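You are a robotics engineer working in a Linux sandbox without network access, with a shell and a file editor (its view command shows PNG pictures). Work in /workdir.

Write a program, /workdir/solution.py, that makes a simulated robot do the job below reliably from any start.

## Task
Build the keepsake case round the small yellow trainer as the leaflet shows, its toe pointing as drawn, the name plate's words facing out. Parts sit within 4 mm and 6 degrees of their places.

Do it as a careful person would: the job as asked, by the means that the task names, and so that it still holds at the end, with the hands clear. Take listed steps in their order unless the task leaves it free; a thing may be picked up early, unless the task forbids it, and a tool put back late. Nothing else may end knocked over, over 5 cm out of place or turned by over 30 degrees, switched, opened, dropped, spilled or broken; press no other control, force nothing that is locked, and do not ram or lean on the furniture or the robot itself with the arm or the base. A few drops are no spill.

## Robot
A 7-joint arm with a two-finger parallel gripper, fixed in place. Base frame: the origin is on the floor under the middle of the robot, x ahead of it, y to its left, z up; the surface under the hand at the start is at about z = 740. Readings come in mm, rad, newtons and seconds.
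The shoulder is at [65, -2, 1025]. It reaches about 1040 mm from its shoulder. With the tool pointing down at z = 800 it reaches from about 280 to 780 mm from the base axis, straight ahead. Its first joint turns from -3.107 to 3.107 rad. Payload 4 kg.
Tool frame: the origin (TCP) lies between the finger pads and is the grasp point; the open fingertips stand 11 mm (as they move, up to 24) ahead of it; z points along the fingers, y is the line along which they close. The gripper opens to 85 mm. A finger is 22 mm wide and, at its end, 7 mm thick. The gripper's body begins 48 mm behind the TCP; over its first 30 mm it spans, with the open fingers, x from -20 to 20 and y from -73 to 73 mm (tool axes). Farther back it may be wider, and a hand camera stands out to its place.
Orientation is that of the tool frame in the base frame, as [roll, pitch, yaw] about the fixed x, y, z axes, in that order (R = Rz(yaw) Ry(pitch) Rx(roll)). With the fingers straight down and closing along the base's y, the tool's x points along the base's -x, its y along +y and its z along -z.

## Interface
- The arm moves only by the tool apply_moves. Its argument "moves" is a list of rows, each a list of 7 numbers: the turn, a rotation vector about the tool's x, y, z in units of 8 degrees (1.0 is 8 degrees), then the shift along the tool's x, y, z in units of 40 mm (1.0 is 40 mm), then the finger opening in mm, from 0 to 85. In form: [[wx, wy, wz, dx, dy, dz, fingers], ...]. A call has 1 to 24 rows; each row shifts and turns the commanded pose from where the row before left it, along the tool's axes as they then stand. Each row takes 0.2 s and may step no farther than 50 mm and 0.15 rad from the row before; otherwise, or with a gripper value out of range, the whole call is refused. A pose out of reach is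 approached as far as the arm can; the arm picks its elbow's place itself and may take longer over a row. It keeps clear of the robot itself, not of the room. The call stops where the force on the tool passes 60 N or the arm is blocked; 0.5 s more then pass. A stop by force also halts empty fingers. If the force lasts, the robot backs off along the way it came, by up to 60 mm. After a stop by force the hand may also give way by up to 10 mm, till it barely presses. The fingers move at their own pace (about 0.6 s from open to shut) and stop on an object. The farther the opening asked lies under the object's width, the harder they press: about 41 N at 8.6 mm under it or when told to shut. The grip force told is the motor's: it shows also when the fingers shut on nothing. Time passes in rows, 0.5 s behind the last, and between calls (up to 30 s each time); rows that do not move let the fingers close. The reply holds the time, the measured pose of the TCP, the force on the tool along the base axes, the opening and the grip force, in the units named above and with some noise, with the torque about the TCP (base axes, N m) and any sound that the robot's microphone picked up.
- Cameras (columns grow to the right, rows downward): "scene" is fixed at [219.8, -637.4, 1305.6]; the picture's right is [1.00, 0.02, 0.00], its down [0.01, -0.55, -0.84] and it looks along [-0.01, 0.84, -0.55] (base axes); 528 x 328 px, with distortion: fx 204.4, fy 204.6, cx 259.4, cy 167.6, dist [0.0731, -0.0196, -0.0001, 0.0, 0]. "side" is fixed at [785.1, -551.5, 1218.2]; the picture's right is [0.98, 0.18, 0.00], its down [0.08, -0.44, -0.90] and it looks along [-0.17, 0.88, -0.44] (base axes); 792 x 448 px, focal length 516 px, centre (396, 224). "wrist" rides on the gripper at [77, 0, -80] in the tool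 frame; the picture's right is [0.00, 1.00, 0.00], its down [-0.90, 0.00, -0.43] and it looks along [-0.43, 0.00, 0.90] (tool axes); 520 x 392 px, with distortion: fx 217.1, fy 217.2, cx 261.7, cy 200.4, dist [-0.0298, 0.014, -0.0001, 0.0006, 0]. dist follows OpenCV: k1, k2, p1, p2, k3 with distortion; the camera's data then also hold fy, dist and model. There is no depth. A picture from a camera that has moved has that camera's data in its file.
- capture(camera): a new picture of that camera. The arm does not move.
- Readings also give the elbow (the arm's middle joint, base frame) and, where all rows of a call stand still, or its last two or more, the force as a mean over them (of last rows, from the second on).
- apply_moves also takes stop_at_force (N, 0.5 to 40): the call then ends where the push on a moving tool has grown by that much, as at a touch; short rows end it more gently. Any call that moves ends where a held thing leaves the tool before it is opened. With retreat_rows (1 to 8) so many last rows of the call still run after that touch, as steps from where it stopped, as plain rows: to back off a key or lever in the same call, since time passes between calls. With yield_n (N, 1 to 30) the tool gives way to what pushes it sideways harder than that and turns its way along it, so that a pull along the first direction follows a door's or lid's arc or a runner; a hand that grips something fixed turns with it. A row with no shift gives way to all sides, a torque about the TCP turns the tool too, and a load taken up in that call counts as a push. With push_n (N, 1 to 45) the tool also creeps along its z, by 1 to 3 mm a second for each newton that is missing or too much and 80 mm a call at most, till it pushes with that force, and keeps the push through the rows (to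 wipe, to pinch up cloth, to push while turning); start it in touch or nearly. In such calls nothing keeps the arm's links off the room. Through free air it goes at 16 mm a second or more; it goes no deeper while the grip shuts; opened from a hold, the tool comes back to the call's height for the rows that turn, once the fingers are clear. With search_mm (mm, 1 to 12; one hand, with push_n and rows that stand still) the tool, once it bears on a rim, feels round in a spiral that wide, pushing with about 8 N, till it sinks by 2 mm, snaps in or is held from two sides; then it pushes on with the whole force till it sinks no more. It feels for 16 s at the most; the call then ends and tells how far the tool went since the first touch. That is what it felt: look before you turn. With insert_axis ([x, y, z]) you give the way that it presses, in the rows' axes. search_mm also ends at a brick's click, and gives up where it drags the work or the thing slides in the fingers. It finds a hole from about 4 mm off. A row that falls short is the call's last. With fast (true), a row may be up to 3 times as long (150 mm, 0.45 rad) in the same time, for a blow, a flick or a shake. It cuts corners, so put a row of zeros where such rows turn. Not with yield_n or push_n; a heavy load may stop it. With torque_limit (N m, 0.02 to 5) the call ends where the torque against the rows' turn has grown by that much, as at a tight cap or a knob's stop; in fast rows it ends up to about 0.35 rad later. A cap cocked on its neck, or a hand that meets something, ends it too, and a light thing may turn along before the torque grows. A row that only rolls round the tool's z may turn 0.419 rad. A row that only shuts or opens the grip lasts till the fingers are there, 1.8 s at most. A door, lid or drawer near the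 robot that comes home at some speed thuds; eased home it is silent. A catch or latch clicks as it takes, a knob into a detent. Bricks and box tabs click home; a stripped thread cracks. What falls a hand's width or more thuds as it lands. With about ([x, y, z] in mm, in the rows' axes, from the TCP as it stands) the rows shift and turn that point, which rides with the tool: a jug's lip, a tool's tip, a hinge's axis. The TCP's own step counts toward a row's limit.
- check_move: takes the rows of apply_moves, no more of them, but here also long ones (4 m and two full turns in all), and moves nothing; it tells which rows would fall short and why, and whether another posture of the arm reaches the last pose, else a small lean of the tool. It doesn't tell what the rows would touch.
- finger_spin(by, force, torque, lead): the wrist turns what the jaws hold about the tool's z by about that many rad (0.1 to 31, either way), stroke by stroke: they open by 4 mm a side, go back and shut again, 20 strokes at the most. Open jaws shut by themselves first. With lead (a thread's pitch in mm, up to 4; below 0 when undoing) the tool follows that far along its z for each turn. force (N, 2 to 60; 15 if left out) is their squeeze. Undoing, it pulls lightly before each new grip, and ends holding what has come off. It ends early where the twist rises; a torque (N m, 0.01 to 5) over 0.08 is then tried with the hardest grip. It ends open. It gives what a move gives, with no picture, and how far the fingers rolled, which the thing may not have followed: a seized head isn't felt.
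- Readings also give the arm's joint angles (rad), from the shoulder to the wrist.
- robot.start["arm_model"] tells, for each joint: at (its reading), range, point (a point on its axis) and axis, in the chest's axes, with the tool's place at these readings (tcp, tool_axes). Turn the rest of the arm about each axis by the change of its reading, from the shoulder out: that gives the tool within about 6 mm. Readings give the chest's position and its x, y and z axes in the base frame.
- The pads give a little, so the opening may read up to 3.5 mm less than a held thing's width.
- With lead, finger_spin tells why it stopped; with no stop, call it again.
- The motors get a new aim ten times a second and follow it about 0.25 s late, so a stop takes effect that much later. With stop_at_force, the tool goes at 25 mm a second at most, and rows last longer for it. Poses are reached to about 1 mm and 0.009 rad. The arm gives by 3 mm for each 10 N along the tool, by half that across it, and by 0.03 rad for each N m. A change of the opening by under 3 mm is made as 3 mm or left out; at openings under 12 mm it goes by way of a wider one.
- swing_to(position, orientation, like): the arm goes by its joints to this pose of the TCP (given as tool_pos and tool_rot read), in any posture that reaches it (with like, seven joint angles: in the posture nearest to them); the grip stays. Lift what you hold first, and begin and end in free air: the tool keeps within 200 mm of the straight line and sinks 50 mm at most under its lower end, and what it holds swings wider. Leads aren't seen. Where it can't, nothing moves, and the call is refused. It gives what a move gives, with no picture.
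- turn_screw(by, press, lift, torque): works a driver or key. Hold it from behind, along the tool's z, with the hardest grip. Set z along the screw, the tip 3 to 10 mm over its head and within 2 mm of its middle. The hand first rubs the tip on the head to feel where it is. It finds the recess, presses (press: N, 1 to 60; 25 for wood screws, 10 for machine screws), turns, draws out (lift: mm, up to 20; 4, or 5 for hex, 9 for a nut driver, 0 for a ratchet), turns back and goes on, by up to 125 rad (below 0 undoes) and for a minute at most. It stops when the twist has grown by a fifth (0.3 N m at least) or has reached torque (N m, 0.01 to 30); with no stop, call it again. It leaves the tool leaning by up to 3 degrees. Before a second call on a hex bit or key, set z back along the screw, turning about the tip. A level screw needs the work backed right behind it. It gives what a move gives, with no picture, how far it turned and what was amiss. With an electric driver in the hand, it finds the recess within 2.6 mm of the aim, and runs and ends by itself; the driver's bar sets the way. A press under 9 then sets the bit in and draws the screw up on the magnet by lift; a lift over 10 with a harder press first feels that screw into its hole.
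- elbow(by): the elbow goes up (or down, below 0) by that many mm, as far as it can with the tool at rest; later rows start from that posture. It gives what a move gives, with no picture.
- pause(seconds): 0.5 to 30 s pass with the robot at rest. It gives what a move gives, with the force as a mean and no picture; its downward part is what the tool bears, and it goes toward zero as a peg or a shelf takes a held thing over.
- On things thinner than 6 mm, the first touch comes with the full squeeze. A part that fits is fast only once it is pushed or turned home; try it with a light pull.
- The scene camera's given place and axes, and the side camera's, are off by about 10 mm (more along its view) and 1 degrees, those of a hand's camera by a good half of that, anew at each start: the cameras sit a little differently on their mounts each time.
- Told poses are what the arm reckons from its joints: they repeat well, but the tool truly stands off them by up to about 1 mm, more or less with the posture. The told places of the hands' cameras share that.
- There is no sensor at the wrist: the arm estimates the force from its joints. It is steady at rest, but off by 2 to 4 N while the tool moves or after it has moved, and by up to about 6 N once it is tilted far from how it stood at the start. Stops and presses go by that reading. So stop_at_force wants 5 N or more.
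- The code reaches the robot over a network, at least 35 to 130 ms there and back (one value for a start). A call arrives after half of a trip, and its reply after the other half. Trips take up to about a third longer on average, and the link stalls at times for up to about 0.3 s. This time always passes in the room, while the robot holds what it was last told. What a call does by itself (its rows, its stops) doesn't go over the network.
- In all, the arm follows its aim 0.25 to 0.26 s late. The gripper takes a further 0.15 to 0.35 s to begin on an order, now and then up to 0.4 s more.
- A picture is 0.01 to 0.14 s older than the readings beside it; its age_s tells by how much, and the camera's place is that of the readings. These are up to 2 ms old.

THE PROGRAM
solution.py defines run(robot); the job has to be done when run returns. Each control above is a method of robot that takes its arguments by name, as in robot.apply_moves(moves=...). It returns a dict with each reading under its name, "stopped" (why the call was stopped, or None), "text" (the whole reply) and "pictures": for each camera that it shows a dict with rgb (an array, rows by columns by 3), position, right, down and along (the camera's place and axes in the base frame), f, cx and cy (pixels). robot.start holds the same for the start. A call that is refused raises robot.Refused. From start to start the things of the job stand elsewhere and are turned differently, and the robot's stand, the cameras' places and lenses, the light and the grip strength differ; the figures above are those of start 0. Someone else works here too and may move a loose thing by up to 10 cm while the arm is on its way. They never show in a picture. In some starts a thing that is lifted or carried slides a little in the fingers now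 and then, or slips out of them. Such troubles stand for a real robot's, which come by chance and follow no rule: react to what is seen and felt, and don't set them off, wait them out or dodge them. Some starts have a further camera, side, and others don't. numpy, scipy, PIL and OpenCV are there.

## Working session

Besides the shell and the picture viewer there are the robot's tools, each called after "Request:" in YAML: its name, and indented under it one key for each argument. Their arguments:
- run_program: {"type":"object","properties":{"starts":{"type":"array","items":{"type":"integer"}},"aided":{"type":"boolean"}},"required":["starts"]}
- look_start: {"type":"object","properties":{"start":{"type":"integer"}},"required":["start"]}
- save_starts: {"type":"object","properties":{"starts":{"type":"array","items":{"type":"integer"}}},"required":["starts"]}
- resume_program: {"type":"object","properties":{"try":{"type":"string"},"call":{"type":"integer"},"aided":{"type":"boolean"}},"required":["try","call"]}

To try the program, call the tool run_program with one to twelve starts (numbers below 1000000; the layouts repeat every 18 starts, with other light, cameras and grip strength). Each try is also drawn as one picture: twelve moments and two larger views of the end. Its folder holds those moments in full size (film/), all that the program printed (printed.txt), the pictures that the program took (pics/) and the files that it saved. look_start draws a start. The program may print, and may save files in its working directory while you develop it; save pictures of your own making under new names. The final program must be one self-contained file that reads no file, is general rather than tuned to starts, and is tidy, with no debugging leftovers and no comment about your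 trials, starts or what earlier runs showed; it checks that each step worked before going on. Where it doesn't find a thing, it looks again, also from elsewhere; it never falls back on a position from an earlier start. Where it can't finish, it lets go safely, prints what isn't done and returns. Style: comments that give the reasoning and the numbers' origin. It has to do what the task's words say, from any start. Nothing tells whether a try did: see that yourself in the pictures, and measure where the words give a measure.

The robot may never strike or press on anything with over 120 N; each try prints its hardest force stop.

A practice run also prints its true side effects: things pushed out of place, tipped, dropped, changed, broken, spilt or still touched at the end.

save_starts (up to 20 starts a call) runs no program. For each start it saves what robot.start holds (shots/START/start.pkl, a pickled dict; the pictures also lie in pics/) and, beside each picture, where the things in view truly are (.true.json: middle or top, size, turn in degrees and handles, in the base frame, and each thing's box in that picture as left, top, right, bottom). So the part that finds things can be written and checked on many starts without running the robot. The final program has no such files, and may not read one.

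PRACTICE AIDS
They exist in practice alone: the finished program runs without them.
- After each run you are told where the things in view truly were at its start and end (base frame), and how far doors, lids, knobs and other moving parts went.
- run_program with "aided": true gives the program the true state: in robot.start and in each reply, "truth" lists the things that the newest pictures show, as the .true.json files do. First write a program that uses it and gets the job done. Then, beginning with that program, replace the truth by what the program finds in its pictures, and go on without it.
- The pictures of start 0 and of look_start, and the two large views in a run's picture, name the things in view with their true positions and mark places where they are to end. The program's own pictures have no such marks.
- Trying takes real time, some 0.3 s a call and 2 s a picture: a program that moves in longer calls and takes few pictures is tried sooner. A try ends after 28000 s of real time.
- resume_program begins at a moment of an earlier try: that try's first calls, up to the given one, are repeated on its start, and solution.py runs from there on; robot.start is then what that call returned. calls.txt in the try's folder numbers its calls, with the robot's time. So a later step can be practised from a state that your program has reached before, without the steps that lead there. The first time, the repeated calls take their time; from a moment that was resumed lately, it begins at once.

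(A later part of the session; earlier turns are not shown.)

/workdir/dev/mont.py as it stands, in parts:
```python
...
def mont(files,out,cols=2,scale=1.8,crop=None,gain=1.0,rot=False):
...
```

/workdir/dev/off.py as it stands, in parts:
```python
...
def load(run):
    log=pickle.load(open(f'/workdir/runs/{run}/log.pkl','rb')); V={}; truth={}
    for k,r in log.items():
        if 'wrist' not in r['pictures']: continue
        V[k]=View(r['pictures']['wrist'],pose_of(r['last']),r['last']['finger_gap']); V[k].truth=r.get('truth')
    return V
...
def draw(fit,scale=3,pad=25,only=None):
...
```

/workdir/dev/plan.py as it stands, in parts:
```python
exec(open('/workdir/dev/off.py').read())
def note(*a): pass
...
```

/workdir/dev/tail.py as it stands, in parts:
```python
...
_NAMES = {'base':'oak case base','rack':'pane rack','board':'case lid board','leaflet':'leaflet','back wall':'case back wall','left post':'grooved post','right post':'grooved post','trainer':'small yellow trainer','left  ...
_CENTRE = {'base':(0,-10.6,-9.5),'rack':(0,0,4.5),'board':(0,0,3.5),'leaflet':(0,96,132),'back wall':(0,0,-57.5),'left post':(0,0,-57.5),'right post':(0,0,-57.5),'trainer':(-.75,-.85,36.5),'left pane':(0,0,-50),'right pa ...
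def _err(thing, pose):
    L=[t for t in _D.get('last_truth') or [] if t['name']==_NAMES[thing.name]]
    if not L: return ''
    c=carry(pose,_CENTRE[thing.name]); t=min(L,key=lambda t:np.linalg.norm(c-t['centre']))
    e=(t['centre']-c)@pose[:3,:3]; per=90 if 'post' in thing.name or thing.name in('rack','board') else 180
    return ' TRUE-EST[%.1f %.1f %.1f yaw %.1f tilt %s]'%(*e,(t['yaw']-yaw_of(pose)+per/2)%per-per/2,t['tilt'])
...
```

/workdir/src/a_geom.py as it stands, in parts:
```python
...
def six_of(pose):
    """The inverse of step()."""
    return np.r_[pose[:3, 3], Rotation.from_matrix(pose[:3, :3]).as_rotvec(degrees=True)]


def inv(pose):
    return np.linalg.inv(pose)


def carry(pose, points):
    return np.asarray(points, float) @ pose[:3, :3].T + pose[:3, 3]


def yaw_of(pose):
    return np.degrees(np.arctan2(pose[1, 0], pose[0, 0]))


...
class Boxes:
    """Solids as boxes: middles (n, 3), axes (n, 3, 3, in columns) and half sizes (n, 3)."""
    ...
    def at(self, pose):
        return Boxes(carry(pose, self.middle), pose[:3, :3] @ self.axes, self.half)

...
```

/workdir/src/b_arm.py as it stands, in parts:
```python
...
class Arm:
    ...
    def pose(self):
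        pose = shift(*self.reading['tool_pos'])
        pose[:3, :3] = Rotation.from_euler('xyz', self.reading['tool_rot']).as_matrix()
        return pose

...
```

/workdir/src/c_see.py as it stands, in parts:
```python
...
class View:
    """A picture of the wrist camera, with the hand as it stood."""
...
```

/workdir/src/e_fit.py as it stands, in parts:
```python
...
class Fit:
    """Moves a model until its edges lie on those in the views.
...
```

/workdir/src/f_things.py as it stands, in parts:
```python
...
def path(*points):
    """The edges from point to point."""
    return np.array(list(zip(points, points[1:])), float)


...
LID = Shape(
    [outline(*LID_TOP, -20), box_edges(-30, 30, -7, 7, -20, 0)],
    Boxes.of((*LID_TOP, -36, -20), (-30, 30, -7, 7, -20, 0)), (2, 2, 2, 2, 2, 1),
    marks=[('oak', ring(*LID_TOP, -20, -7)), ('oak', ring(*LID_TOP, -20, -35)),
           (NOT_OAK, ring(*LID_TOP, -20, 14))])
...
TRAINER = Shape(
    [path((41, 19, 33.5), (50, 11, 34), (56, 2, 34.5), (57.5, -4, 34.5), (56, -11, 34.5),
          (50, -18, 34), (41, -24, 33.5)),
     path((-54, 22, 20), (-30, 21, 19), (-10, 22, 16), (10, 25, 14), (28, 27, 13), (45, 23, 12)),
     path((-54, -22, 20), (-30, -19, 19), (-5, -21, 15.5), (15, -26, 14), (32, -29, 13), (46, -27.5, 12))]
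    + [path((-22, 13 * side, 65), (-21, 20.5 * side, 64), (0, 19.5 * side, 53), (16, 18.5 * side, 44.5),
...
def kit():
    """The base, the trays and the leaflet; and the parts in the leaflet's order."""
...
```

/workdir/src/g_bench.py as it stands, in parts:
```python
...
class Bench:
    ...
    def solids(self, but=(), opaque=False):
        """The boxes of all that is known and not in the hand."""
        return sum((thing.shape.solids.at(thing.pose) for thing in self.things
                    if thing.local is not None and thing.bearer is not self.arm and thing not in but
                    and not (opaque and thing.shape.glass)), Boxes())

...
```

View /workdir/start0/pics/000_side.png

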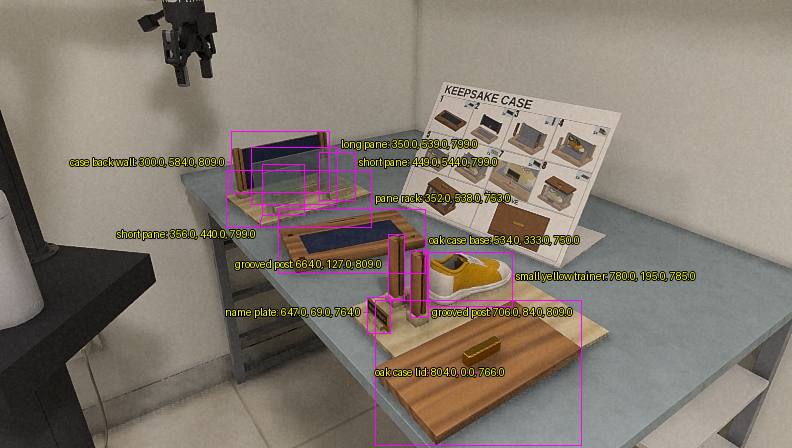

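```bash
cd /workdir && ls runs runs/013_start5 runs/013_start5/film && cat runs/013_start5/printed.txt | cut -c1-230
```

```text
runs:
002_start1
003_start1
004_start1
005_start1
006_start1
007_start1
008_start1
009_start11
009_start13
009_start2
009_start5
009_start8
009_start9
010_start1
011_start1
012_start1
013_start0
013_start10
013_start11
013_start12
013_start2
013_start3
013_start4
013_start5
013_start6
013_start7
013_start8
013_start9

runs/013_start5:
calls.txt
film
film.png
pics
printed.txt
solution.py
views.pkl

runs/013_start5/film:
00_0s.png
01_45s.png
02_84s.png
03_105s.png
04_130s.png
05_173s.png
06_219s.png
07_275s.png
08_343s.png
09_403s.png
10_498s.png
11_595s.png
  20.0 v3 survey: {'base': (array([469., 336., 147.]), 0.87), 'rack': (array([314., 579.,  48.]), 0.9), 'board': (array([731., 173., -42.]), 0.9), 'leaflet': (array([642., 546., -41.]), 1.0), 'trainer': (array([ 721.,  262., -134.
  58.8 v7 calibrated: base {sup 0.97/0.96 n1614 d [ 0.   0.1  0.   0.   0.  -0. ] ±[0. 0. 0. 0. 0. 0.] TRUE-EST[-0.0 0.9 -0.5 yaw -0.3 tilt 0]} [-1.48  1.34 -0.6   0.05  0.17 -0.2 ]
  58.8 v7 settled: rack {sup 0.99/0.98 n247 d [ 0. -0.  0.  0.  0.  0.] ±[0.1 0.1 0.2 0.  0.  0.1] TRUE-EST[0.1 0.3 -0.6 yaw 0.4 tilt 0]}
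  58.8 v7 settled: board {sup 1.00/0.99 n220 d [-0.  0.  0.  0.  0.  0.] ±[0.1 0.1 0.2 0.  0.  0.1] TRUE-EST[0.1 0.1 -0.6 yaw 0.2 tilt 0]}
  58.8 v7 settled: leaflet {sup 0.83/0.83 n30 d [-0.   0.1  0.   0.   0.   0. ] ±[3.  0.3 0.  0.  0.  0.1] TRUE-EST[5.5 -7.1 1.0 yaw -0.3 tilt 0]}
  58.8 v7 settled: trainer {sup 0.87/0.84 n498 d [ 0.1 -0.1 -0.2  0.   0.   0. ] ±[0.2 0.1 0.2 0.  0.  0.1] TRUE-EST[-1.4 -0.9 0.0 yaw 0.0 tilt 0]}
  58.8 v7 settled: lid {sup 0.65/0.50 n424 d [-0.7 -0.4  1.1 -2.3  0.6  1.1] ±[0.2 0.4 0.5 0.2 0.3 0.2] TRUE-EST[0.2 -10.2 1.3 yaw 1.3 tilt 4]}
  75.7 v8 located: back wall {sup 0.90/0.79 n234 d [ 0.1  0.1  0.9  0.   0.  -0. ] ±[0.1 0.  0.1 0.  0.  0. ] TRUE-EST[-0.2 -0.3 -1.5 yaw 0.4 tilt 0]}
  75.7 v8 plan: back wall 1.2 [  0.     0.   -12.03 180.     0.     0.  ]
  86.6 v9 before the grip: back wall {sup 0.86/0.83 n457 d [ 0.  -0.1  0.   0.   0.  -0. ] ±[0.1 0.  0.1 0.  0.  0. ] TRUE-EST[-0.2 -0.1 -1.5 yaw 0.4 tilt 0]} {sup 0.86/0.79 n222 d [-0.  -0.2  0.   0.   0.  -0. ] ±[0.1 0.  0.2 0. 
  93.3 v10 gripped: back wall [ 0.09  0.   -0.17 -0.   -0.11 -0.  ] {sup 0.81/0.81 n53 d [ 0.1  0.1  0.8 -0.   0.   0.1] ±[0.3 0.1 1.4 0.1 0.3 0.1] TRUE-EST[-0.1 -0.3 0.3 yaw -0.4 tilt 0]} believed TRUE-EST[-0.0 -0.4 -0.5 yaw -0.5
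 112.0 v11 in hand: back wall {sup 0.74/0.71 n53 d [0.1 0.1 0.5 0.  0.1 0. ] ±[0.3 0.1 1.4 0.1 0.3 0.1] TRUE-EST[0.2 -0.0 -0.4 yaw -0.1 tilt 0]} believed TRUE-EST[0.3 -0.2 -0.9 yaw -0.2 tilt 0]
 112.0 v11 case: base {sup 0.98/0.97 n129 d [-0.2 -0.2  0.2  0.   0.   0. ] ±[0.1 0.1 0.2 0.  0.  0.1] TRUE-EST[0.2 1.0 -0.7 yaw -0.4 tilt 0]}
 116.8 v11 entry: back wall (0, 0) 6.3 [ 1.   0.  -3.3]
 118.6 v11 home: back wall 0.8 [-2.2  0.1  1.8]
 118.6 v11 handy: [0. 0. 0. 0. 0. 0.]
   TRUTH NEW case back wall [442.0, 293.0, 805.0] 147.0 0 was [441.0, 293.0, 829.0] 147.0
 130.0 v12 case: base {sup 0.99/0.97 n168 d [-0.1  0.3 -0.2  0.   0.  -0. ] ±[0.1 0.1 0.2 0.  0.  0.1] TRUE-EST[0.3 0.8 -0.3 yaw -0.3 tilt 0]}
 130.0 v12 placed: back wall {sup 0.91/0.86 n287 d [-0.2 -0.4  0.8  0.   0.  -0. ] ±[0.1 0.1 0.1 0.  0.  0. ] TRUE-EST[0.4 -0.1 -0.3 yaw -0.3 tilt 0]} [-0.23 -0.39  0.84  0.    0.   -0.04]
 133.3 v13 located: left post {sup 0.81/0.68 n64 d [-0.2  0.2  0.1  0.   0.  -0.2] ±[0.1 0.1 0.4 0.  0.  0.6] TRUE-EST[0.5 -0.0 -0.6 yaw 0.4 tilt 0]}
 133.3 v13 plan: left post 1.4 [  0.     0.    -9.58 180.     0.     0.  ]
 142.6 v14 before the grip: left post {sup 0.90/0.87 n172 d [ 0. -0.  0.  0.  0.  0.] ±[0.1 0.1 0.2 0.  0.  0.4] TRUE-EST[0.5 0.0 -0.7 yaw 0.4 tilt 0]} {sup 0.94/0.90 n106 d [ 0.1 -0.1  0.2  0.   0.   0.4] ±[0.2 0.1 0.4 0.  0.  0.
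 149.0 v15 gripped: left post [-0.48  0.    0.1  -0.    0.23 -0.  ] {sup 0.93/0.80 n82 d [ 0.   0.  -0.7 -0.1 -0.1 -0. ] ±[0.5 0.1 0.5 0.1 0.3 0.3] TRUE-EST[0.5 -0.1 -0.4 yaw 0.5 tilt 0]} believed TRUE-EST[0.5 -0.2 0.3 yaw 0.5 til
 170.2 v16 in hand: left post {sup 0.95/0.60 n83 d [-0.2  0.  -0.4 -0.1  0.1 -0. ] ±[0.5 0.1 0.5 0.1 0.3 0.3] TRUE-EST[0.3 0.7 -0.4 yaw 0.5 tilt 0]} believed TRUE-EST[0.2 0.7 0.0 yaw 0.5 tilt 0]
 170.2 v16 case: base {sup 0.97/0.94 n93 d [ 0.4 -0.3 -0.1  0.   0.   0. ] ±[0.1 0.1 0.2 0.  0.  0.1] TRUE-EST[-0.1 1.1 -0.4 yaw -0.3 tilt 0]}
 174.9 v16 entry: left post (0, 0) 6.3 [ 0.7  1.1 -1.3]
 176.5 v16 home: left post 0.2 [0.9 0.  2.6]
   TRUTH NEW grooved post [591.0, 316.0, 804.0] 148.0 0 was [591.0, 315.0, 830.0] 148.0
 187.2 v17 case: base {sup 0.99/0.99 n153 d [-0.2 -0.  -0.2  0.   0.   0. ] ±[0.1 0.1 0.2 0.  0.  0.1] TRUE-EST[0.0 1.1 -0.3 yaw -0.3 tilt 0]}
 187.2 v17 placed: left post {sup 0.96/0.85 n157 d [-0.7 -0.2  0.2  0.   0.  -0.1] ±[0.3 0.  0.4 0.  0.  0.4] TRUE-EST[0.7 0.3 -0.7 yaw 0.8 tilt 0]} [-0.72 -0.23  0.22  0.    0.   -0.1 ]
 190.6 v18 located: right post {sup 0.83/0.77 n70 d [-0.2  0.1  0.1  0.   0.  -0.4] ±[0.1 0.1 0.4 0.  0.  0.6] TRUE-EST[-0.1 -0.0 -0.7 yaw 0.6 tilt 0]}
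 190.6 v18 plan: right post 1.2 [ -0.     0.    -9.58 127.28 127.28   0.  ]
 195.8 v19 before the grip: right post {sup 0.92/0.86 n178 d [-0.1  0.   0.   0.   0.   0.5] ±[0.1 0.1 0.3 0.  0.  0.4] TRUE-EST[-0.1 -0.1 -0.7 yaw 0.0 tilt 0]} {sup 0.96/0.90 n105 d [-0.   0.1  0.1  0.   0.   0.2] ±[0.1 0.3 0.4 0
 202.3 v20 gripped: right post [ 0.17 -0.   -0.04  0.    0.11 -0.  ] {sup 0.94/0.80 n83 d [-0.9  0.   0.3  0.2  0.5  0. ] ±[0.6 0.1 0.6 0.1 0.3 0.3] TRUE-EST[-0.3 0.5 0.6 yaw 0.1 tilt 0]} believed TRUE-EST[-0.4 -0.1 0.3 yaw 0.0 ti
 220.3 v21 in hand: right post {sup 0.93/0.70 n82 d [-0.2  0.  -0.3  0.1  0.3  0.1] ±[0.5 0.1 0.5 0.1 0.2 0.3] TRUE-EST[0.3 -0.5 -0.7 yaw -0.5 tilt 0]} believed TRUE-EST[0.3 -0.5 -0.4 yaw -0.6 tilt 0]
 220.3 v21 case: base {sup 1.00/1.00 n93 d [-0.3  0.6 -0.1  0.   0.  -0.1] ±[0.1 0.1 0.2 0.  0.  0.1] TRUE-EST[0.4 0.5 -0.4 yaw -0.3 tilt 0]}
 225.1 v21 entry: right post (0, 0) 5.9 [ 1.3 -0.1 -0.7]
 226.9 v21 home: right post 0.4 [ 0.4 -0.3  0.7]
   TRUTH NEW grooved post [401.0, 438.0, 804.0] -123.0 0 was [400.0, 438.0, 830.0] -123.0
 237.9 v22 case: base {sup 0.99/0.98 n139 d [ 0.6 -0.7 -0.1  0.   0.   0.2] ±[0.1 0.1 0.2 0.  0.  0.1] TRUE-EST[-0.2 1.2 -0.4 yaw -0.5 tilt 0]}
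 237.9 v22 placed: right post {sup 0.93/0.86 n159 d [-0.2 -0.1  0.3  0.   0.  -0.1] ±[0.  0.3 0.4 0.  0.  0.3] TRUE-EST[0.1 0.6 -0.8 yaw -0.3 tilt 0]} [-0.24 -0.07  0.31  0.    0.   -0.12]
 242.6 v23 located: trainer {sup 0.73/0.44 n116 d [-0.6  0.2  0.2  0.   0.  -1.4] ±[0.2 0.1 0.4 0.  0.  0.2] TRUE-EST[-0.7 -1.1 -0.1 yaw 1.4 tilt 0]}
 242.6 v23 plan: trainer 1.1 [ -74.93   -0.     67.82  123.66 -123.66   -7.56]
 253.4 v24 before the grip: trainer {sup 0.74/0.50 n217 d [ 0.4 -0.4 -0.1  0.   0.   1.2] ±[0.1 0.1 0.2 0.  0.  0.1] TRUE-EST[-1.2 -0.6 -0.0 yaw 0.2 tilt 0]} {sup 0.82/0.78 n100 d [ 0.2 -0.2 -0.1  0.   0.  -0. ] ±[0.2 0.1 0.2 0.  
 259.6 v25 gripped: trainer [-0.09 -0.    0.5   0.    0.17 -0.  ] {sup 0.52/0.25 n88 d [-3.   0.1  5.8 -0.8  2.1  0.5] ±[0.4 0.2 0.5 0.2 0.2 0.2] TRUE-EST[1.1 -3.7 6.6 yaw -0.6 tilt 0]} believed TRUE-EST[0.1 -1.4 0.0 yaw -0.8 tilt
 276.3 v26 in hand: trainer {sup 0.46/0.40 n89 d [-1.8  0.6  4.2 -0.5  0.8  0.5] ±[0.3 0.2 0.4 0.2 0.2 0.2] TRUE-EST[1.7 -1.5 4.4 yaw -0.0 tilt 0]} believed TRUE-EST[0.5 -0.4 -0.3 yaw -0.4 tilt 0]
 276.3 v26 case: base {sup 1.00/1.00 n91 d [0.1 0.  0.1 0.  0.  0. ] ±[0.1 0.1 0.2 0.  0.  0.1] TRUE-EST[-0.3 1.2 -0.6 yaw -0.5 tilt 0]}
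 280.4 v26 entry: trainer (0, 0) -0.4 [-0.1  0.4  2.5]
 280.4 v26 home: trainer -0.4 [-0.1  0.4  2.5]
   TRUTH NEW small yellow trainer [469.0, 336.0, 797.0] 147.0 0 was [468.0, 336.0, 809.0] 147.0
 287.5 v27 case: base {sup 0.92/0.88 n128 d [-0.8  0.2 -0.1  0.   0.  -0.1] ±[0.1 0.1 0.2 0.  0.  0.1] TRUE-EST[0.4 1.0 -0.4 yaw -0.4 tilt 0]}
 287.5 v27 placed: trainer {sup 0.88/0.84 n105 d [ 0.5 -1.   0.1  0.   0.  -0.7] ±[0.2 0.1 0.3 0.  0.  0.2] TRUE-EST[0.4 0.0 -0.6 yaw 0.4 tilt 0]} [ 0.51 -0.95  0.13  0.    0.   -0.74]
 293.0 v28 located: left pane {sup 0.76/0.62 n74 d [-1.4  2.  -0.  -1.3  0.  -0.3] ±[0.3 0.2 0.3 0.1 0.  0.2] TRUE-EST[1.4 -1.7 -0.1 yaw 0.8 tilt 2]}
 293.0 v28 plan: left pane 1.0 [  0.     0.   -12.02 180.     0.     0.  ]
 303.1 v29 before the grip: left pane {sup 0.77/0.50 n177 d [ 0.7 -1.7 -0.1 -0.9  0.   0.3] ±[0.2 0.1 0.2 0.1 0.  0.1] TRUE-EST[0.6 -0.7 0.0 yaw 0.4 tilt 2]} {sup 0.91/0.88 n104 d [-0.1  0.1  0.   0.2  0.   0. ] ±[0.2 0.1 0.3 0.1 
 309.6 v30 gripped: left pane [ 0.37 -0.    0.71 -0.    0.11 -0.  ] {sup 0.81/0.70 n75 d [ 1.   0.2  0.6  0.4 -0.2  0.1] ±[0.5 0.1 1.6 0.1 0.3 0.1] TRUE-EST[-0.3 -0.3 0.6 yaw -0.4 tilt 0]} believed TRUE-EST[0.5 -0.3 -0.0 yaw -0.5 
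 320.1 v31 in hand: left pane {sup 0.72/0.68 n74 d [ 0.4 -0.  -1.   0.2  0.3  0.2] ±[0.8 0.1 1.6 0.1 1.1 0.1] TRUE-EST[0.0 -0.5 -1.3 yaw -0.3 tilt 0]} believed TRUE-EST[0.6 -0.3 -0.3 yaw -0.4 tilt 0]
 320.1 v31 case: base {sup 0.99/0.97 n138 d [ 0.1  0.4 -0.3  0.   0.   0. ] ±[0.1 0.1 0.2 0.  0.  0.1] TRUE-EST[0.4 0.5 -0.2 yaw -0.4 tilt 0]}
 324.8 v31 entry: left pane (0, 0) 94.4 [ 0.9 -0.6 -1.7]
 331.0 v31 home: left pane -0.1 [ 0.   0.7 -0.5]
   TRUTH NEW short pane [565.0, 274.0, 810.0] 57.0 0 was [565.0, 274.0, 924.0] 57.0
 338.2 v32 case: base {sup 0.94/0.93 n124 d [ 0.1 -0.7 -0.2  0.   0.   0.1] ±[0.1 0.1 0.2 0.  0.  0.1] TRUE-EST[0.3 1.3 -0.3 yaw -0.5 tilt 0]}
 338.2 v32 placed: left pane {sup 0.69/0.69 n48 d [-0.  -1.6  0.1 -0.7  0.   0.2] ±[2.  0.3 0.3 0.2 0.  0.2] TRUE-EST[0.1 0.5 -0.1 yaw -0.6 tilt 0]} [-0.01 -0.47  0.06 -0.67 -0.    0.15]
 343.6 v33 located: right pane {sup 0.72/0.41 n74 d [ 0.4 -0.1  0.  -2.4  0.  -0.1] ±[0.2 0.3 0.3 0.2 0.  0.1] TRUE-EST[-0.6 0.3 -0.1 yaw 0.5 tilt 2]}
 343.6 v33 plan: right pane 1.5 [  0.     0.   -12.02 180.     0.     0.  ]
 353.8 v34 before the grip: right pane {sup 0.69/0.67 n177 d [ 0.2 -0.5 -0.1 -0.2  0.  -0. ] ±[0.2 0.1 0.2 0.1 0.  0.1] TRUE-EST[-0.8 0.6 -0.0 yaw 0.5 tilt 2]} {sup 0.71/0.58 n103 d [ 0.2 -0.1  0.1  0.   0.   0. ] ±[0.2 0.2 0.3 0.
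 360.2 v35 gripped: right pane [-0.21  0.   -0.27 -0.    0.    0.  ] {sup 0.69/0.54 n68 d [ 0.2  0.1  0.2 -0.1  0.4  0. ] ±[1.1 0.1 1.8 0.1 1.6 0.1] TRUE-EST[-1.5 0.0 0.1 yaw 0.3 tilt 0]} believed TRUE-EST[-1.1 -0.1 -0.1 yaw 0.2 t
 370.6 v36 in hand: right pane {sup 0.75/0.57 n72 d [ 1.1  0.1  0.6  0.1  2.2 -0.1] ±[1.  0.1 1.7 0.1 0.9 0.1] TRUE-EST[-3.0 0.4 0.2 yaw 0.4 tilt 0]} believed TRUE-EST[-0.9 0.3 -0.5 yaw 0.4 tilt 0]
 370.6 v36 case: base {sup 0.94/0.92 n125 d [ 0.3  0.4  0.2  0.   0.  -0. ] ±[0.1 0.1 0.3 0.  0.  0.1] TRUE-EST[-0.0 0.8 -0.7 yaw -0.4 tilt 0]}
 375.3 v36 entry: right pane (0, 0) 95.2 [ 0.4  1.  -1.4]
 381.6 v36 home: right pane 0.2 [ 1.2 -0.1  0.6]
   TRUTH NEW short pane [373.0, 395.0, 810.0] 58.0 0 was [373.0, 395.0, 924.0] 58.0
 388.9 v37 case: base {sup 0.93/0.91 n128 d [ 0.1 -0.2  0.   0.   0.  -0.1] ±[0.1 0.1 0.2 0.  0.  0.1] TRUE-EST[-0.1 1.0 -0.5 yaw -0.3 tilt 0]}
 388.9 v37 placed: right pane {sup 0.62/0.62 n48 d [0.  1.1 0.  0.2 0.  0. ] ±[2.  0.2 0.3 0.1 0.  0.2] TRUE-EST[-1.1 -0.8 -0.0 yaw 0.7 tilt 0]} [0.   0.65 0.03 0.23 0.   0.02]
 393.9 v38 located: long pane {sup 0.89/0.75 n72 d [ 0.1 -0.1 -0.1 -2.5  0.  -0. ] ±[0.2 0.2 0.2 0.1 0.  0. ] TRUE-EST[0.1 -0.4 0.0 yaw 0.4 tilt 2]}
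 393.9 v38 plan: long pane 1.3 [  0.     0.   -12.02 180.     0.     0.  ]
 404.1 v39 before the grip: long pane {sup 0.82/0.82 n158 d [ 0.1 -0.1 -0.2  0.1  0.  -0.1] ±[0.1 0.1 0.2 0.1 0.  0. ] TRUE-EST[0.0 -0.3 0.2 yaw 0.5 tilt 2]} {sup 0.81/0.71 n86 d [-0.1 -0.   0.1  0.1  0.  -0. ] ±[0.2 0.2 0.3 0.1 0
 410.5 v40 gripped: long pane [ 0.35  0.   -0.1  -0.   -0.   -0.  ] {sup 0.76/0.64 n42 d [-0.7 -0.3 -0.1  0.8 -0.2  0. ] ±[2.  0.1 1.8 0.1 1.7 0.1] TRUE-EST[-0.1 -1.1 0.1 yaw 0.5 tilt 0]} believed TRUE-EST[-0.9 -0.4 0.2 yaw 0.5 ti
 421.8 v41 in hand: long pane {sup 0.90/0.86 n42 d [-0.  -0.4  0.4  1.  -1.3  0. ] ±[2.  0.1 1.7 0.1 1.6 0.1] TRUE-EST[-0.2 -0.6 0.8 yaw -0.5 tilt 0]} believed TRUE-EST[-0.8 0.2 0.4 yaw -0.5 tilt 0]
 421.8 v41 case: base {sup 0.97/0.96 n132 d [-0.1  0.7 -0.1  0.   0.   0. ] ±[0.1 0.1 0.2 0.  0.  0.1] TRUE-EST[0.1 0.3 -0.4 yaw -0.4 tilt 0]}
 426.5 v41 entry: long pane (0, 0) 94.9 [ 0.3  2.1 -1.4]
 433.0 v41 home: long pane -0.2 [0.1 0.7 1.8]
   TRUTH NEW long pane [495.0, 376.0, 810.0] -33.0 0 was [495.0, 377.0, 924.0] -33.0
 444.3 v42 case: base {sup 0.95/0.94 n123 d [-0.  -0.7  0.   0.   0.   0. ] ±[0.1 0.1 0.2 0.  0.  0.1] TRUE-EST[0.1 1.1 -0.5 yaw -0.4 tilt 0]}
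 444.3 v42 placed: long pane {sup 0.79/0.79 n48 d [-0.  -0.7  0.  -0.1  0.  -0. ] ±[2.  0.1 0.3 0.1 0.  0.1] TRUE-EST[-0.2 -0.7 -0.0 yaw -0.3 tilt 0]} [-0.   -0.59  0.01 -0.08  0.   -0.04]
 447.6 v43 located: name plate {sup 0.91/0.83 n65 d [-0.3 -0.  -0.   0.1  0.  -0.2] ±[0.2 0.2 0.3 0.5 0.  0.3] TRUE-EST[-0.2 0.1 -0.1 yaw 0.4 tilt 0]}
 447.6 v43 plan: name plate 4.8 [   0.     -0.57    1.5  -124.72  124.72    5.45]
 464.8 v44 before the grip: name plate {sup 0.92/0.71 n128 d [-0.1 -0.   0.6 -0.2  0.   0.1] ±[0.1 0.2 0.1 0.4 0.  0.2] TRUE-EST[-0.1 0.0 -0.6 yaw 0.3 tilt 0]} {sup 0.94/0.91 n66 d [-0.   0.1  0.2  0.4  0.   0. ] ±[0.1 0.2 0.2 0.5
 470.3 v45 gripped: name plate [ 0.68 -0.   -0.38  0.   -0.19 -0.  ] {sup 0.89/0.89 n54 d [ 1.1  0.2 -1.1  0.   0.7 -0.1] ±[0.6 0.2 0.6 0.2 0.5 0.2] TRUE-EST[0.3 1.4 -1.6 yaw 0.2 tilt 0]} believed TRUE-EST[0.1 0.1 -0.6 yaw 0.3 til
 489.8 v46 in hand: name plate {sup 0.98/0.98 n54 d [ 1.4  0.  -1.8  0.1 -2.  -0.1] ±[0.6 0.2 0.7 0.2 0.5 0.2] TRUE-EST[0.4 1.5 -2.8 yaw -0.4 tilt 0]} believed TRUE-EST[0.4 0.4 -1.0 yaw -0.3 tilt 0]
 489.8 v46 case: base {sup 0.89/0.86 n61 d [ 0.3  0.7 -0.2  0.   0.  -0.4] ±[0.2 0.1 0.2 0.  0.  0.1] TRUE-EST[-0.1 0.4 -0.3 yaw 0.1 tilt 0]}
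 494.6 v46 entry: name plate (0, 0) 0.9 [-2.1  1.3 -0.6]
 495.6 v46 home: name plate 0.8 [-3.1  0.7  2.3]
   TRUTH NEW name plate [510.0, 399.0, 767.0] 147.0 0 was [509.0, 399.0, 786.0] 147.0
 504.1 v47 case: base {sup 0.90/0.89 n105 d [-0.5 -0.5  0.   0.   0.   0.4] ±[0.1 0.1 0.2 0.  0.  0.1] TRUE-EST[0.3 0.9 -0.5 yaw -0.4 tilt 0]}
 504.1 v47 placed: name plate {sup 0.95/0.84 n55 d [-0.1  0.6  0.1  0.9  0.  -0.4] ±[0.2 0.4 0.3 0.8 0.  0.2] TRUE-EST[0.2 -0.4 -0.1 yaw -0.0 tilt 0]} [-0.07  0.11  0.08  0.87 -0.   -0.36]
 508.3 v48 located: lid {sup 0.54/0.53 n122 d [4.5 0.5 0.7 0.9 1.8 0.4] ±[0.2 0.2 0.4 0.4 0.3 0.2] TRUE-EST[-4.9 -10.3 0.6 yaw 1.1 tilt 4]}
 519.8 v50 found again: lid {sup 0.80/0.69 n260 d [-0.2  0.2  0.5  0.6 -0.7  0. ] ±[0.1 0.1 0.3 0.3 0.2 0.1] TRUE-EST[0.7 1.0 1.0 yaw 0.1 tilt 4]}
 526.5 v51 located: lid {sup 0.78/0.46 n133 d [ 0.6  0.1  0.7 -1.4  0.2  0.2] ±[0.1 0.1 0.3 0.3 0.2 0.1] TRUE-EST[0.0 0.5 0.3 yaw -0.1 tilt 4]}
 526.5 v51 plan: lid 3.3 [   0.      2.23    0.13  116.4  -116.4    20.53]
 535.2 v52 before the grip: lid {sup 0.72/0.32 n249 d [ 0.1  0.2  0.5 -0.5  0.5 -0.2] ±[0.1 0.1 0.1 0.1 0.1 0.1] TRUE-EST[-0.2 0.1 -0.2 yaw 0.0 tilt 4]} {sup 0.68/0.36 n118 d [ 0.  0. -0. -0.  0.  0.] ±[0.1 0.1 0.1 0.1 0.1 0.1] TR
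lid: the lid is no longer where it was seen
 540.9 v53 located: lid {sup 0.80/0.54 n133 d [ 0.  -0.  -0.1 -0.1 -0.   0.1] ±[0.1 0.1 0.2 0.2 0.2 0.1] TRUE-EST[0.0 0.4 0.4 yaw -0.2 tilt 4]}
 540.9 v53 plan: lid 3.3 [   0.      2.23    0.13  116.4  -116.4    20.53]
 549.5 v54 before the grip: lid {sup 0.76/0.32 n249 d [-0.   0.1  0.4 -0.4  0.4 -0.1] ±[0.1 0.1 0.1 0.1 0.1 0.1] TRUE-EST[-0.1 0.2 -0.1 yaw -0.1 tilt 4]} {sup 0.71/0.36 n118 d [ 0.   0.1  0.  -0.1  0.1 -0. ] ±[0.1 0.1 0.1 0.1 0.1 
lid: the lid is no longer where it was seen
 555.3 v55 located: lid {sup 0.83/0.58 n132 d [ 0.2  0.3 -0.  -0.2  0.   0.2] ±[0.1 0.1 0.2 0.2 0.2 0.1] TRUE-EST[-0.2 0.1 0.4 yaw -0.4 tilt 4]}
 555.3 v55 plan: lid 3.3 [   0.      2.23    0.13  116.4  -116.4    20.53]
 563.7 v56 before the grip: lid {sup 0.76/0.46 n250 d [-0.   0.1  0.4 -0.2  0.5 -0.3] ±[0.1 0.1 0.1 0.1 0.1 0.1] TRUE-EST[-0.4 -0.1 0.0 yaw -0.1 tilt 4]} {sup 0.69/0.29 n118 d [-0.1  0.  -0.  -0.  -0.  -0. ] ±[0.1 0.1 0.1 0.1 0.1 
 569.5 v57 gripped: lid [ 0.28  0.    1.53 -0.    0.05  0.  ] {sup 0.73/0.62 n88 d [ 0.   0.  -0.1 -0.1  0.1  0.1] ±[0.1 0.3 0.1 0.1 0.1 0.1] TRUE-EST[0.3 0.0 -0.1 yaw 0.0 tilt 4]} believed TRUE-EST[0.2 0.0 -0.0 yaw -0.1 tilt 4]
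 580.7 v58 in hand: lid {sup 0.75/0.67 n88 d [ 0.1  0.1 -0.  -0.   0.1 -0. ] ±[0.1 0.3 0.1 0.1 0.1 0.1] TRUE-EST[0.1 0.8 -0.0 yaw -0.2 tilt 0]} believed TRUE-EST[0.0 0.6 0.1 yaw -0.2 tilt 0]
 580.7 v58 case: base {sup 0.00/0.00 n0 d [0. 0. 0. 0. 0. 0.] ±[1.5 1.5 0.4 0.  0.  0.5] TRUE-EST[0.3 0.9 -0.5 yaw -0.4 tilt 0]}
 585.4 v58 entry: lid (0, 0) 3.1 [ 1.2 -0.6 -3.7]
 586.8 v58 home: lid 0.1 [ 1.3 -0.6  0.3]
   TRUTH NEW oak case lid [469.0, 335.0, 870.0] -33.0 0 was [469.0, 334.0, 892.0] -33.0
 594.4 v59 case: base {sup 0.94/0.94 n17 d [-0.  -0.4  0.   0.   0.  -0.1] ±[1.5 0.2 0.4 0.  0.  0.1] TRUE-EST[0.3 1.3 -0.5 yaw -0.2 tilt 0]}
 594.4 v59 placed: lid {sup 0.68/0.43 n132 d [ 0.8  0.1  0.2  0.2  0.8 -0.1] ±[0.1 0.1 0.1 0.1 0.1 0.1] TRUE-EST[-0.9 0.1 -0.2 yaw -0.2 tilt 0]} [ 1.35 -0.07  0.16  0.24  0.82 -0.07]
The case is built.
cpu 29
```

```bash
cd /workdir && cat dev/mont.py && cat > dev/vw.py <<'EOF'
exec(open('/workdir/dev/off.py').read())
import re
_t=open('/workdir/dev/tail.py').read()
exec(_t[_t.index('_NAMES'):_t.index('def _err')])
def views(run):
    L=pickle.load(open(f'/workdir/runs/{run}/views.pkl','rb')); out=[]
    for d in L:
        v=View(d['pic']['wrist'],d['tool'],d['gap']); v.d=d; out.append(v)
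    return out
def lines(run):
    f=f'/workdir/runs/{run}/log.txt'
    if not os.path.exists(f): f=f'/workdir/runs/{run}/printed.txt'
    out=[]
    for l in open(f):
        m=re.match(r'\s*([\d.]+) v(\d+) ([^:]+): (.*)',l)
        if m: out.append((int(m[2]),m[3],m[4]))
    return out
def find(run,tag,name): return [k for k,t,r in lines(run) if t==tag and r.startswith(name)]
def terr(v,name,pose):
    L=[t for t in v.d['truth'] or [] if t['name']==_NAMES[name]]
    if not L: return np.full(5,np.nan)
    c=carry(pose,_CENTRE[name]); t=min(L,key=lambda t:np.linalg.norm(c-t['centre']))
    per=90 if 'post' in name or name in('rack','board') else 180
    return np.r_[(t['centre']-c)@pose[:3,:3],(t['yaw']-yaw_of(pose)+per/2)%per-per/2,t['tilt']]
SH={t.name:t.shape for g in kit() for t in g}
def others(v,name):
    h=v.d['held'] and v.d['held'][0]
    return sum((SH[n].solids.at(p) for n,p in v.d['things'].items() if n not in(name,h) and not SH[n].glass),Boxes())
EOF
cat > dev/t.py <<'EOF'
exec(open('/workdir/dev/vw.py').read())
V=views('013_start5'); M=V[-1].d['mount']
ims=[]
for k in (55,56,57,58,59):
    v=V[k]; p=v.d['things']['lid']
    f=Fit(LID.edges,LID.solids,p,Boxes(),[v],M,p@LID.foot,LID.spread)
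    ims+=draw(f,scale=2,pad=20)
    print([t for t in v.d['truth'] if 'case lid'==t['name'][-8:]])
cv2.imwrite('/tmp/a.png',mont(ims,1700) if mont.__code__.co_argcount>1 else mont(ims))
EOF
python3 dev/t.py
```

```text
import cv2,numpy as np,sys
def mont(files,out,cols=2,scale=1.8,crop=None,gain=1.0,rot=False):
    ims=[]
    for f in files:
        im=cv2.imread(f) if isinstance(f,str) else f
        if crop: im=im[crop[1]:crop[3],crop[0]:crop[2]]
        if rot: im=im[::-1,::-1]
        im=cv2.convertScaleAbs(cv2.resize(im,None,fx=scale,fy=scale,interpolation=cv2.INTER_CUBIC),alpha=gain)
        if isinstance(f,str): cv2.putText(im,f.split('/')[-1],(5,15),0,0.5,(0,255,255),1)
        ims.append(im)
    H=max(i.shape[0] for i in ims);W=max(i.shape[1] for i in ims)
    ims=[cv2.copyMakeBorder(i,0,H-i.shape[0],0,W-i.shape[1],0) for i in ims]
    while len(ims)%cols: ims.append(ims[0]*0)
    cv2.imwrite(out,np.vstack([np.hstack(ims[i:i+cols]) for i in range(0,len(ims),cols)]))
[{'name': 'oak case lid', 'centre': [806.0, 49.0, 767.0], 'size': [256.0, 130.0, 36.0], 'yaw': -100.0, 'tilt': 4, 'foot_top_z': [740.0, 793.0]}]
[{'name': 'oak case lid', 'centre': [806.0, 49.0, 767.0], 'size': [256.0, 130.0, 36.0], 'yaw': -100.0, 'tilt': 4, 'foot_top_z': [740.0, 793.0]}]
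[{'name': 'oak case lid', 'centre': [806.0, 50.0, 767.0], 'size': [256.0, 130.0, 36.0], 'yaw': -100.0, 'tilt': 4, 'foot_top_z': [741.0, 793.0]}]
[{'name': 'oak case lid', 'centre': [469.0, 334.0, 892.0], 'size': [256.0, 130.0, 36.0], 'yaw': -33.0, 'tilt': 0, 'foot_top_z': [873.0, 910.0]}]
[{'name': 'oak case lid', 'centre': [469.0, 335.0, 870.0], 'size': [256.0, 130.0, 36.0], 'yaw': -33.0, 'tilt': 0, 'foot_top_z': [852.0, 888.0]}]Traceback (most recent call last):
  File "/workdir/dev/t.py", line 9, in <module>
    cv2.imwrite('/tmp/a.png',mont(ims,1700) if mont.__code__.co_argcount>1 else mont(ims))
                             ~~~~^^^^^^^^^^
  File "/workdir/dev/mont.py", line 14, in mont
    cv2.imwrite(out,np.vstack([np.hstack(ims[i:i+cols]) for i in range(0,len(ims),cols)]))
    ~~~~~~~~~~~^^^^^^^^^^^^^^^^^^^^^^^^^^^^^^^^^^^^^^^^^^^^^^^^^^^^^^^^^^^^^^^^^^^^^^^^^^^
cv2.error: OpenCV(4.12.0) :-1: error: (-5:Bad argument) in function 'imwrite'
> Overload resolution failed:
>  - Expected 'filename' to be a str or path-like object
>  - Expected 'filename' to be a str or path-like object
```

```bash
cd /workdir && cat > dev/t.py <<'EOF'
exec(open('/workdir/dev/vw.py').read())
V=views('013_start5'); M=V[-1].d['mount']
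ims=[]
for k in (55,56,58,59):
    v=V[k]; p=v.d['things']['lid']
    f=Fit(LID.edges,LID.solids,p,Boxes(),[v],M,p@LID.foot,LID.spread)
    ims+=draw(f,scale=2,pad=20)
mont(ims,'/tmp/a.png',2,1)
EOF
python3 dev/t.py
```

```text
(no output)
```

View /tmp/a.png

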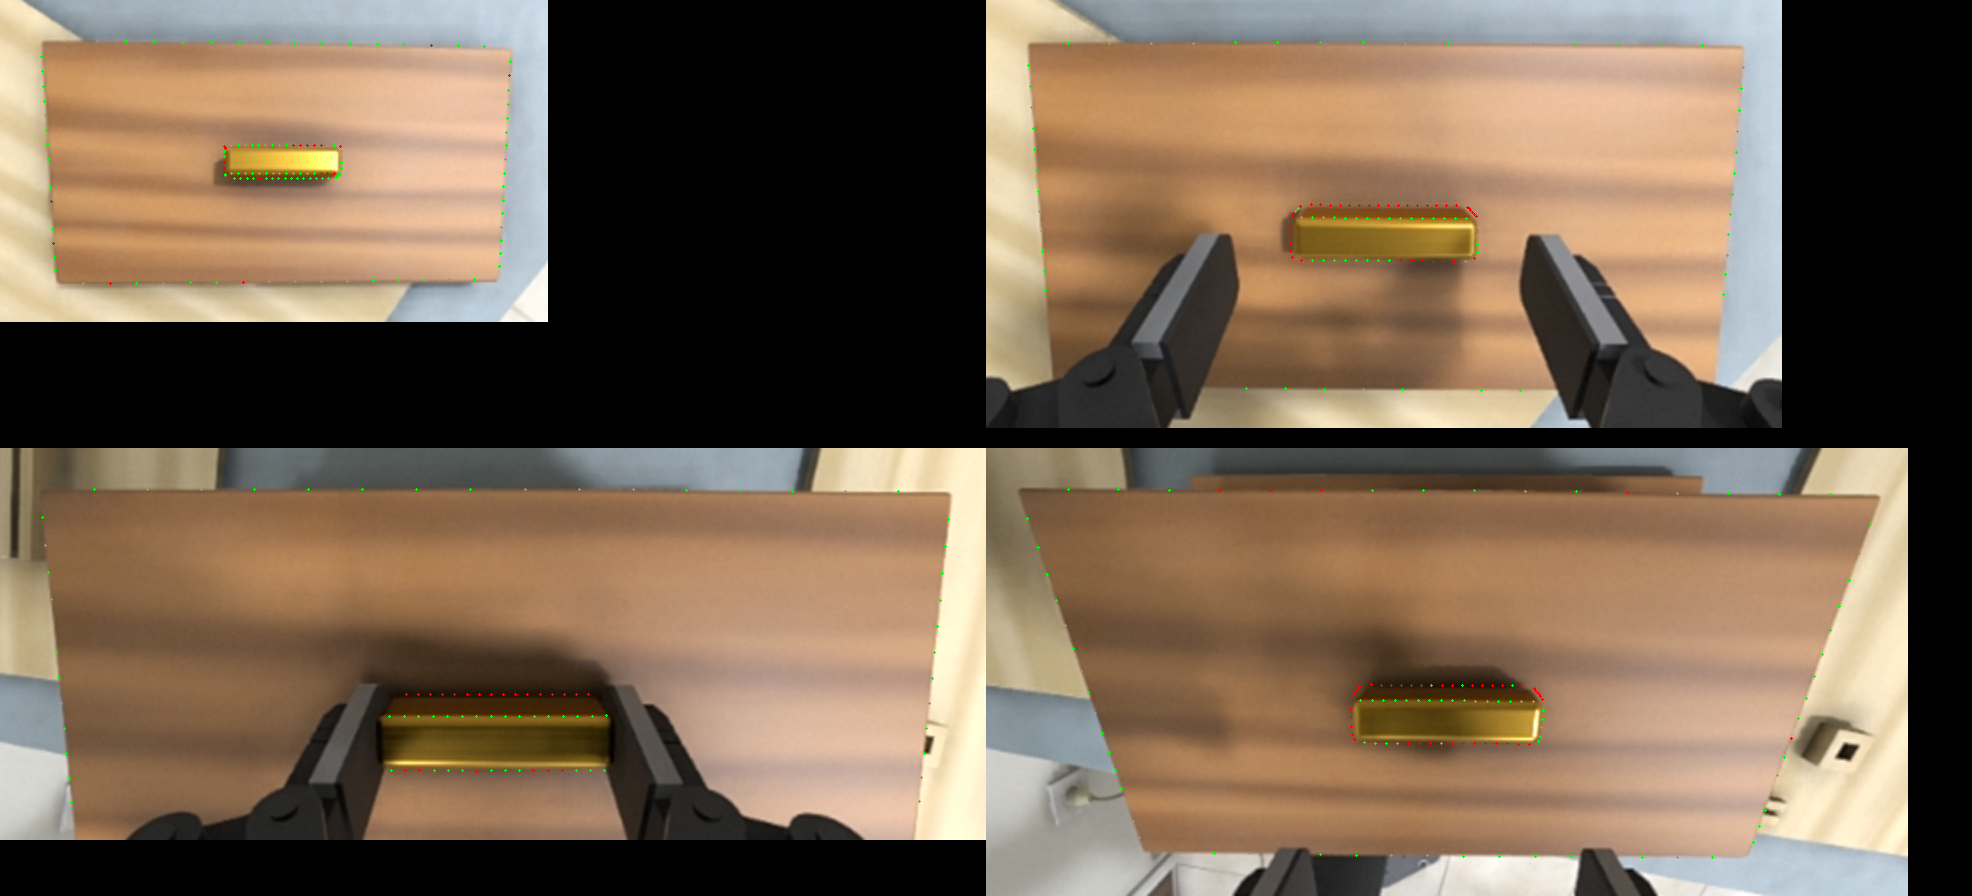

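```bash
cd /workdir && cat > dev/t.py <<'EOF'
exec(open('/workdir/dev/vw.py').read())
ims=[]
for run in ('013_start5','013_start9','013_start11'):
  V=views(run); M=V[-1].d['mount']
  for k in find(run,'gripped','trainer')+find(run,'in hand','trainer'):
    v=V[k]; p=v.d['things']['trainer']
    f=Fit(TRAINER.edges,TRAINER.solids,p,Boxes(),[v],M,p,(1e-3,)*6)
    ims+=draw(f,scale=2,pad=40); print(run,k,f.support)
mont(ims,'/tmp/a.png',3,1)
EOF
python3 dev/t.py
```

```text
013_start5 25 0.19101123595505617
013_start5 26 0.1348314606741573
013_start9 32 0.30337078651685395
013_start9 33 0.21348314606741572
013_start11 46 0.13333333333333333
013_start11 47 0.14444444444444443
```

View /tmp/a.png

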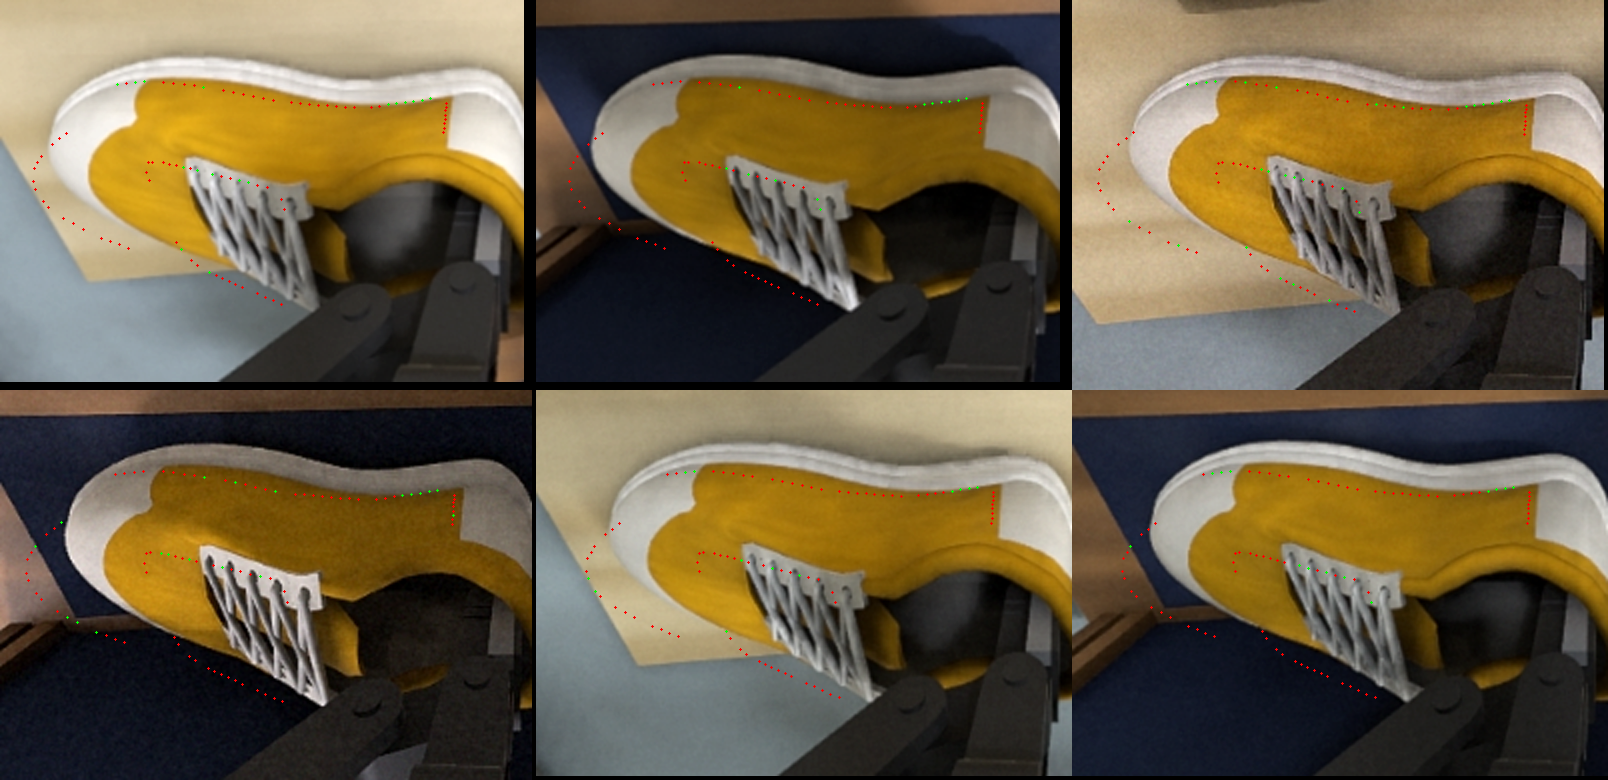

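```bash
cd /workdir && cat > dev/t.py <<'EOF'
exec(open('/workdir/dev/vw.py').read())
ims=[]
for run in ('013_start5',):
  V=views(run); M=V[-1].d['mount']
  for k in (23,24,25,26,27):
    v=V[k]; p=V[max(k,25)].d['things']['trainer'] if k<26 else v.d['things']['trainer']
    f=Fit(TRAINER.edges,TRAINER.solids,p,Boxes(),[v],M,p,(1e-3,)*6)
    ims+=draw(f,scale=3,pad=40); print(run,k,f.support,six_of(p),six_of(inv(p)@v.tool@M),[t for t in v.d['truth'] if 'trainer' in t['name']], v.d['pic']['wrist']['dist'])
mont(ims,'/tmp/a.png',3,0.75)
EOF
python3 dev/t.py; cat dev/shoe3d.py
```

```text
013_start5 23 0.7264957264957265 [717.76 264.94 748.48  -0.04   0.08  47.79] [  44.99    0.53  256.5   113.71 -112.66  -25.55] [{'name': 'small yellow trainer', 'centre': [718.0, 263.0, 785.0], 'size': [168.0, 63.0, 73.0], 'yaw': 48.0, 'tilt': 0, 'foot_top_z': [749.0, 822.0]}] [-0.03  0.01 -0.    0.    0.  ]
013_start5 24 0.62 [717.76 264.94 748.48  -0.04   0.08  47.79] [ -67.23  -74.69  193.3    -4.14 -169.    -38.68] [{'name': 'small yellow trainer', 'centre': [718.0, 263.0, 785.0], 'size': [168.0, 63.0, 73.0], 'yaw': 48.0, 'tilt': 0, 'foot_top_z': [749.0, 822.0]}] [-0.03  0.01 -0.    0.    0.  ]
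013_start5 25 0.19101123595505617 [717.76 264.94 748.48  -0.04   0.08  47.79] [ -65.05  -76.19  148.09   -2.13 -168.71  -38.48] [{'name': 'small yellow trainer', 'centre': [719.0, 263.0, 785.0], 'size': [168.0, 63.0, 73.0], 'yaw': 47.0, 'tilt': 0, 'foot_top_z': [748.0, 822.0]}] [-0.03  0.01 -0.    0.    0.  ]
013_start5 26 0.1348314606741573 [466.99 335.07 772.81   0.16   0.11 147.43] [ -65.05  -76.19  148.09   -2.13 -168.71  -38.48] [{'name': 'small yellow trainer', 'centre': [468.0, 336.0, 809.0], 'size': [168.0, 63.0, 73.0], 'yaw': 147.0, 'tilt': 0, 'foot_top_z': [772.0, 846.0]}] [-0.03  0.01 -0.    0.    0.  ]
013_start5 27 0.5523809523809524 [467.71 335.03 761.     0.     0.   147.45] [  -1.37  -43.07  245.17    0.16 -175.47  -39.54] [{'name': 'small yellow trainer', 'centre': [469.0, 336.0, 797.0], 'size': [168.0, 63.0, 73.0], 'yaw': 147.0, 'tilt': 0, 'foot_top_z': [761.0, 834.0]}] [-0.03  0.01 -0.    0.    0.  ]
from load5 import *
log=pickle.load(open('runs/008_start1/log.pkl','rb'))
vs=[V(log[f'shoe{i}']['pictures']['wrist']) for i in range(12)]+[VS[f'board{i}'] for i in (7,8,9,2,4)]+[V(log['shoe_open']['pictures']['wrist'])]
o=np.array([646,81,749.]); R=Rz(np.radians(53))
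g=np.stack(np.meshgrid(np.arange(-86,86,1.),np.arange(-34,35,1.),np.arange(5,76,1.),indexing='ij'),-1).reshape(-1,3)
X=g@R.T+o; cnt=np.zeros(len(X)); ims=[]
for v in vs:
    im=cv2.resize(v.rgb,None,fx=3,fy=3,interpolation=cv2.INTER_CUBIC).astype(np.float32)
    sat=(im[...,0]-im[...,2])/(im[...,0]+1)
    yel=((sat>0.45)&(im[...,1]>0.6*im[...,0])).astype(np.uint8)
    strong=((sat>0.8)&(im[...,0]>60)).astype(np.uint8); wh=((sat<0.17)&(sat>-0.03)&(im[...,0]>90)).astype(np.uint8)
    e=(cv2.morphologyEx(yel,cv2.MORPH_GRADIENT,np.ones((2,2)))>0)&(cv2.dilate(strong,np.ones((11,11)))>0)&(cv2.dilate(wh,np.ones((11,11)))>0)
    dt=cv2.distanceTransform((~e).astype(np.uint8),cv2.DIST_L2,5)/3
    uv=v.proj(X,m)*3+1.5
    cnt+=np.exp(-(map_coordinates(dt,[uv[:,1],uv[:,0]],order=1,cval=9)/1.0)**2)
C=cnt.reshape(172,69,71)
pickle.dump(C,open('dev/shoeC.pkl','wb'))
def show(A,xr,yr):
    im=cv2.resize(np.clip((A.T[::-1]-3)*28,0,255).astype(np.uint8),None,fx=6,fy=6,interpolation=cv2.INTER_NEAREST)
    return grid(np.dstack([im]*3),(xr[0]-.5,xr[1]+.5),(yr[0]-.5,yr[1]+.5),1/6,10)
mont([show(C.max(2),(-86,85),(-34,34)),show(C[:,34:].max(1),(-86,85),(5,75)),show(C[:,:34].max(1),(-86,85),(5,75))],'pics/a.png',cols=1,scale=1)
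```

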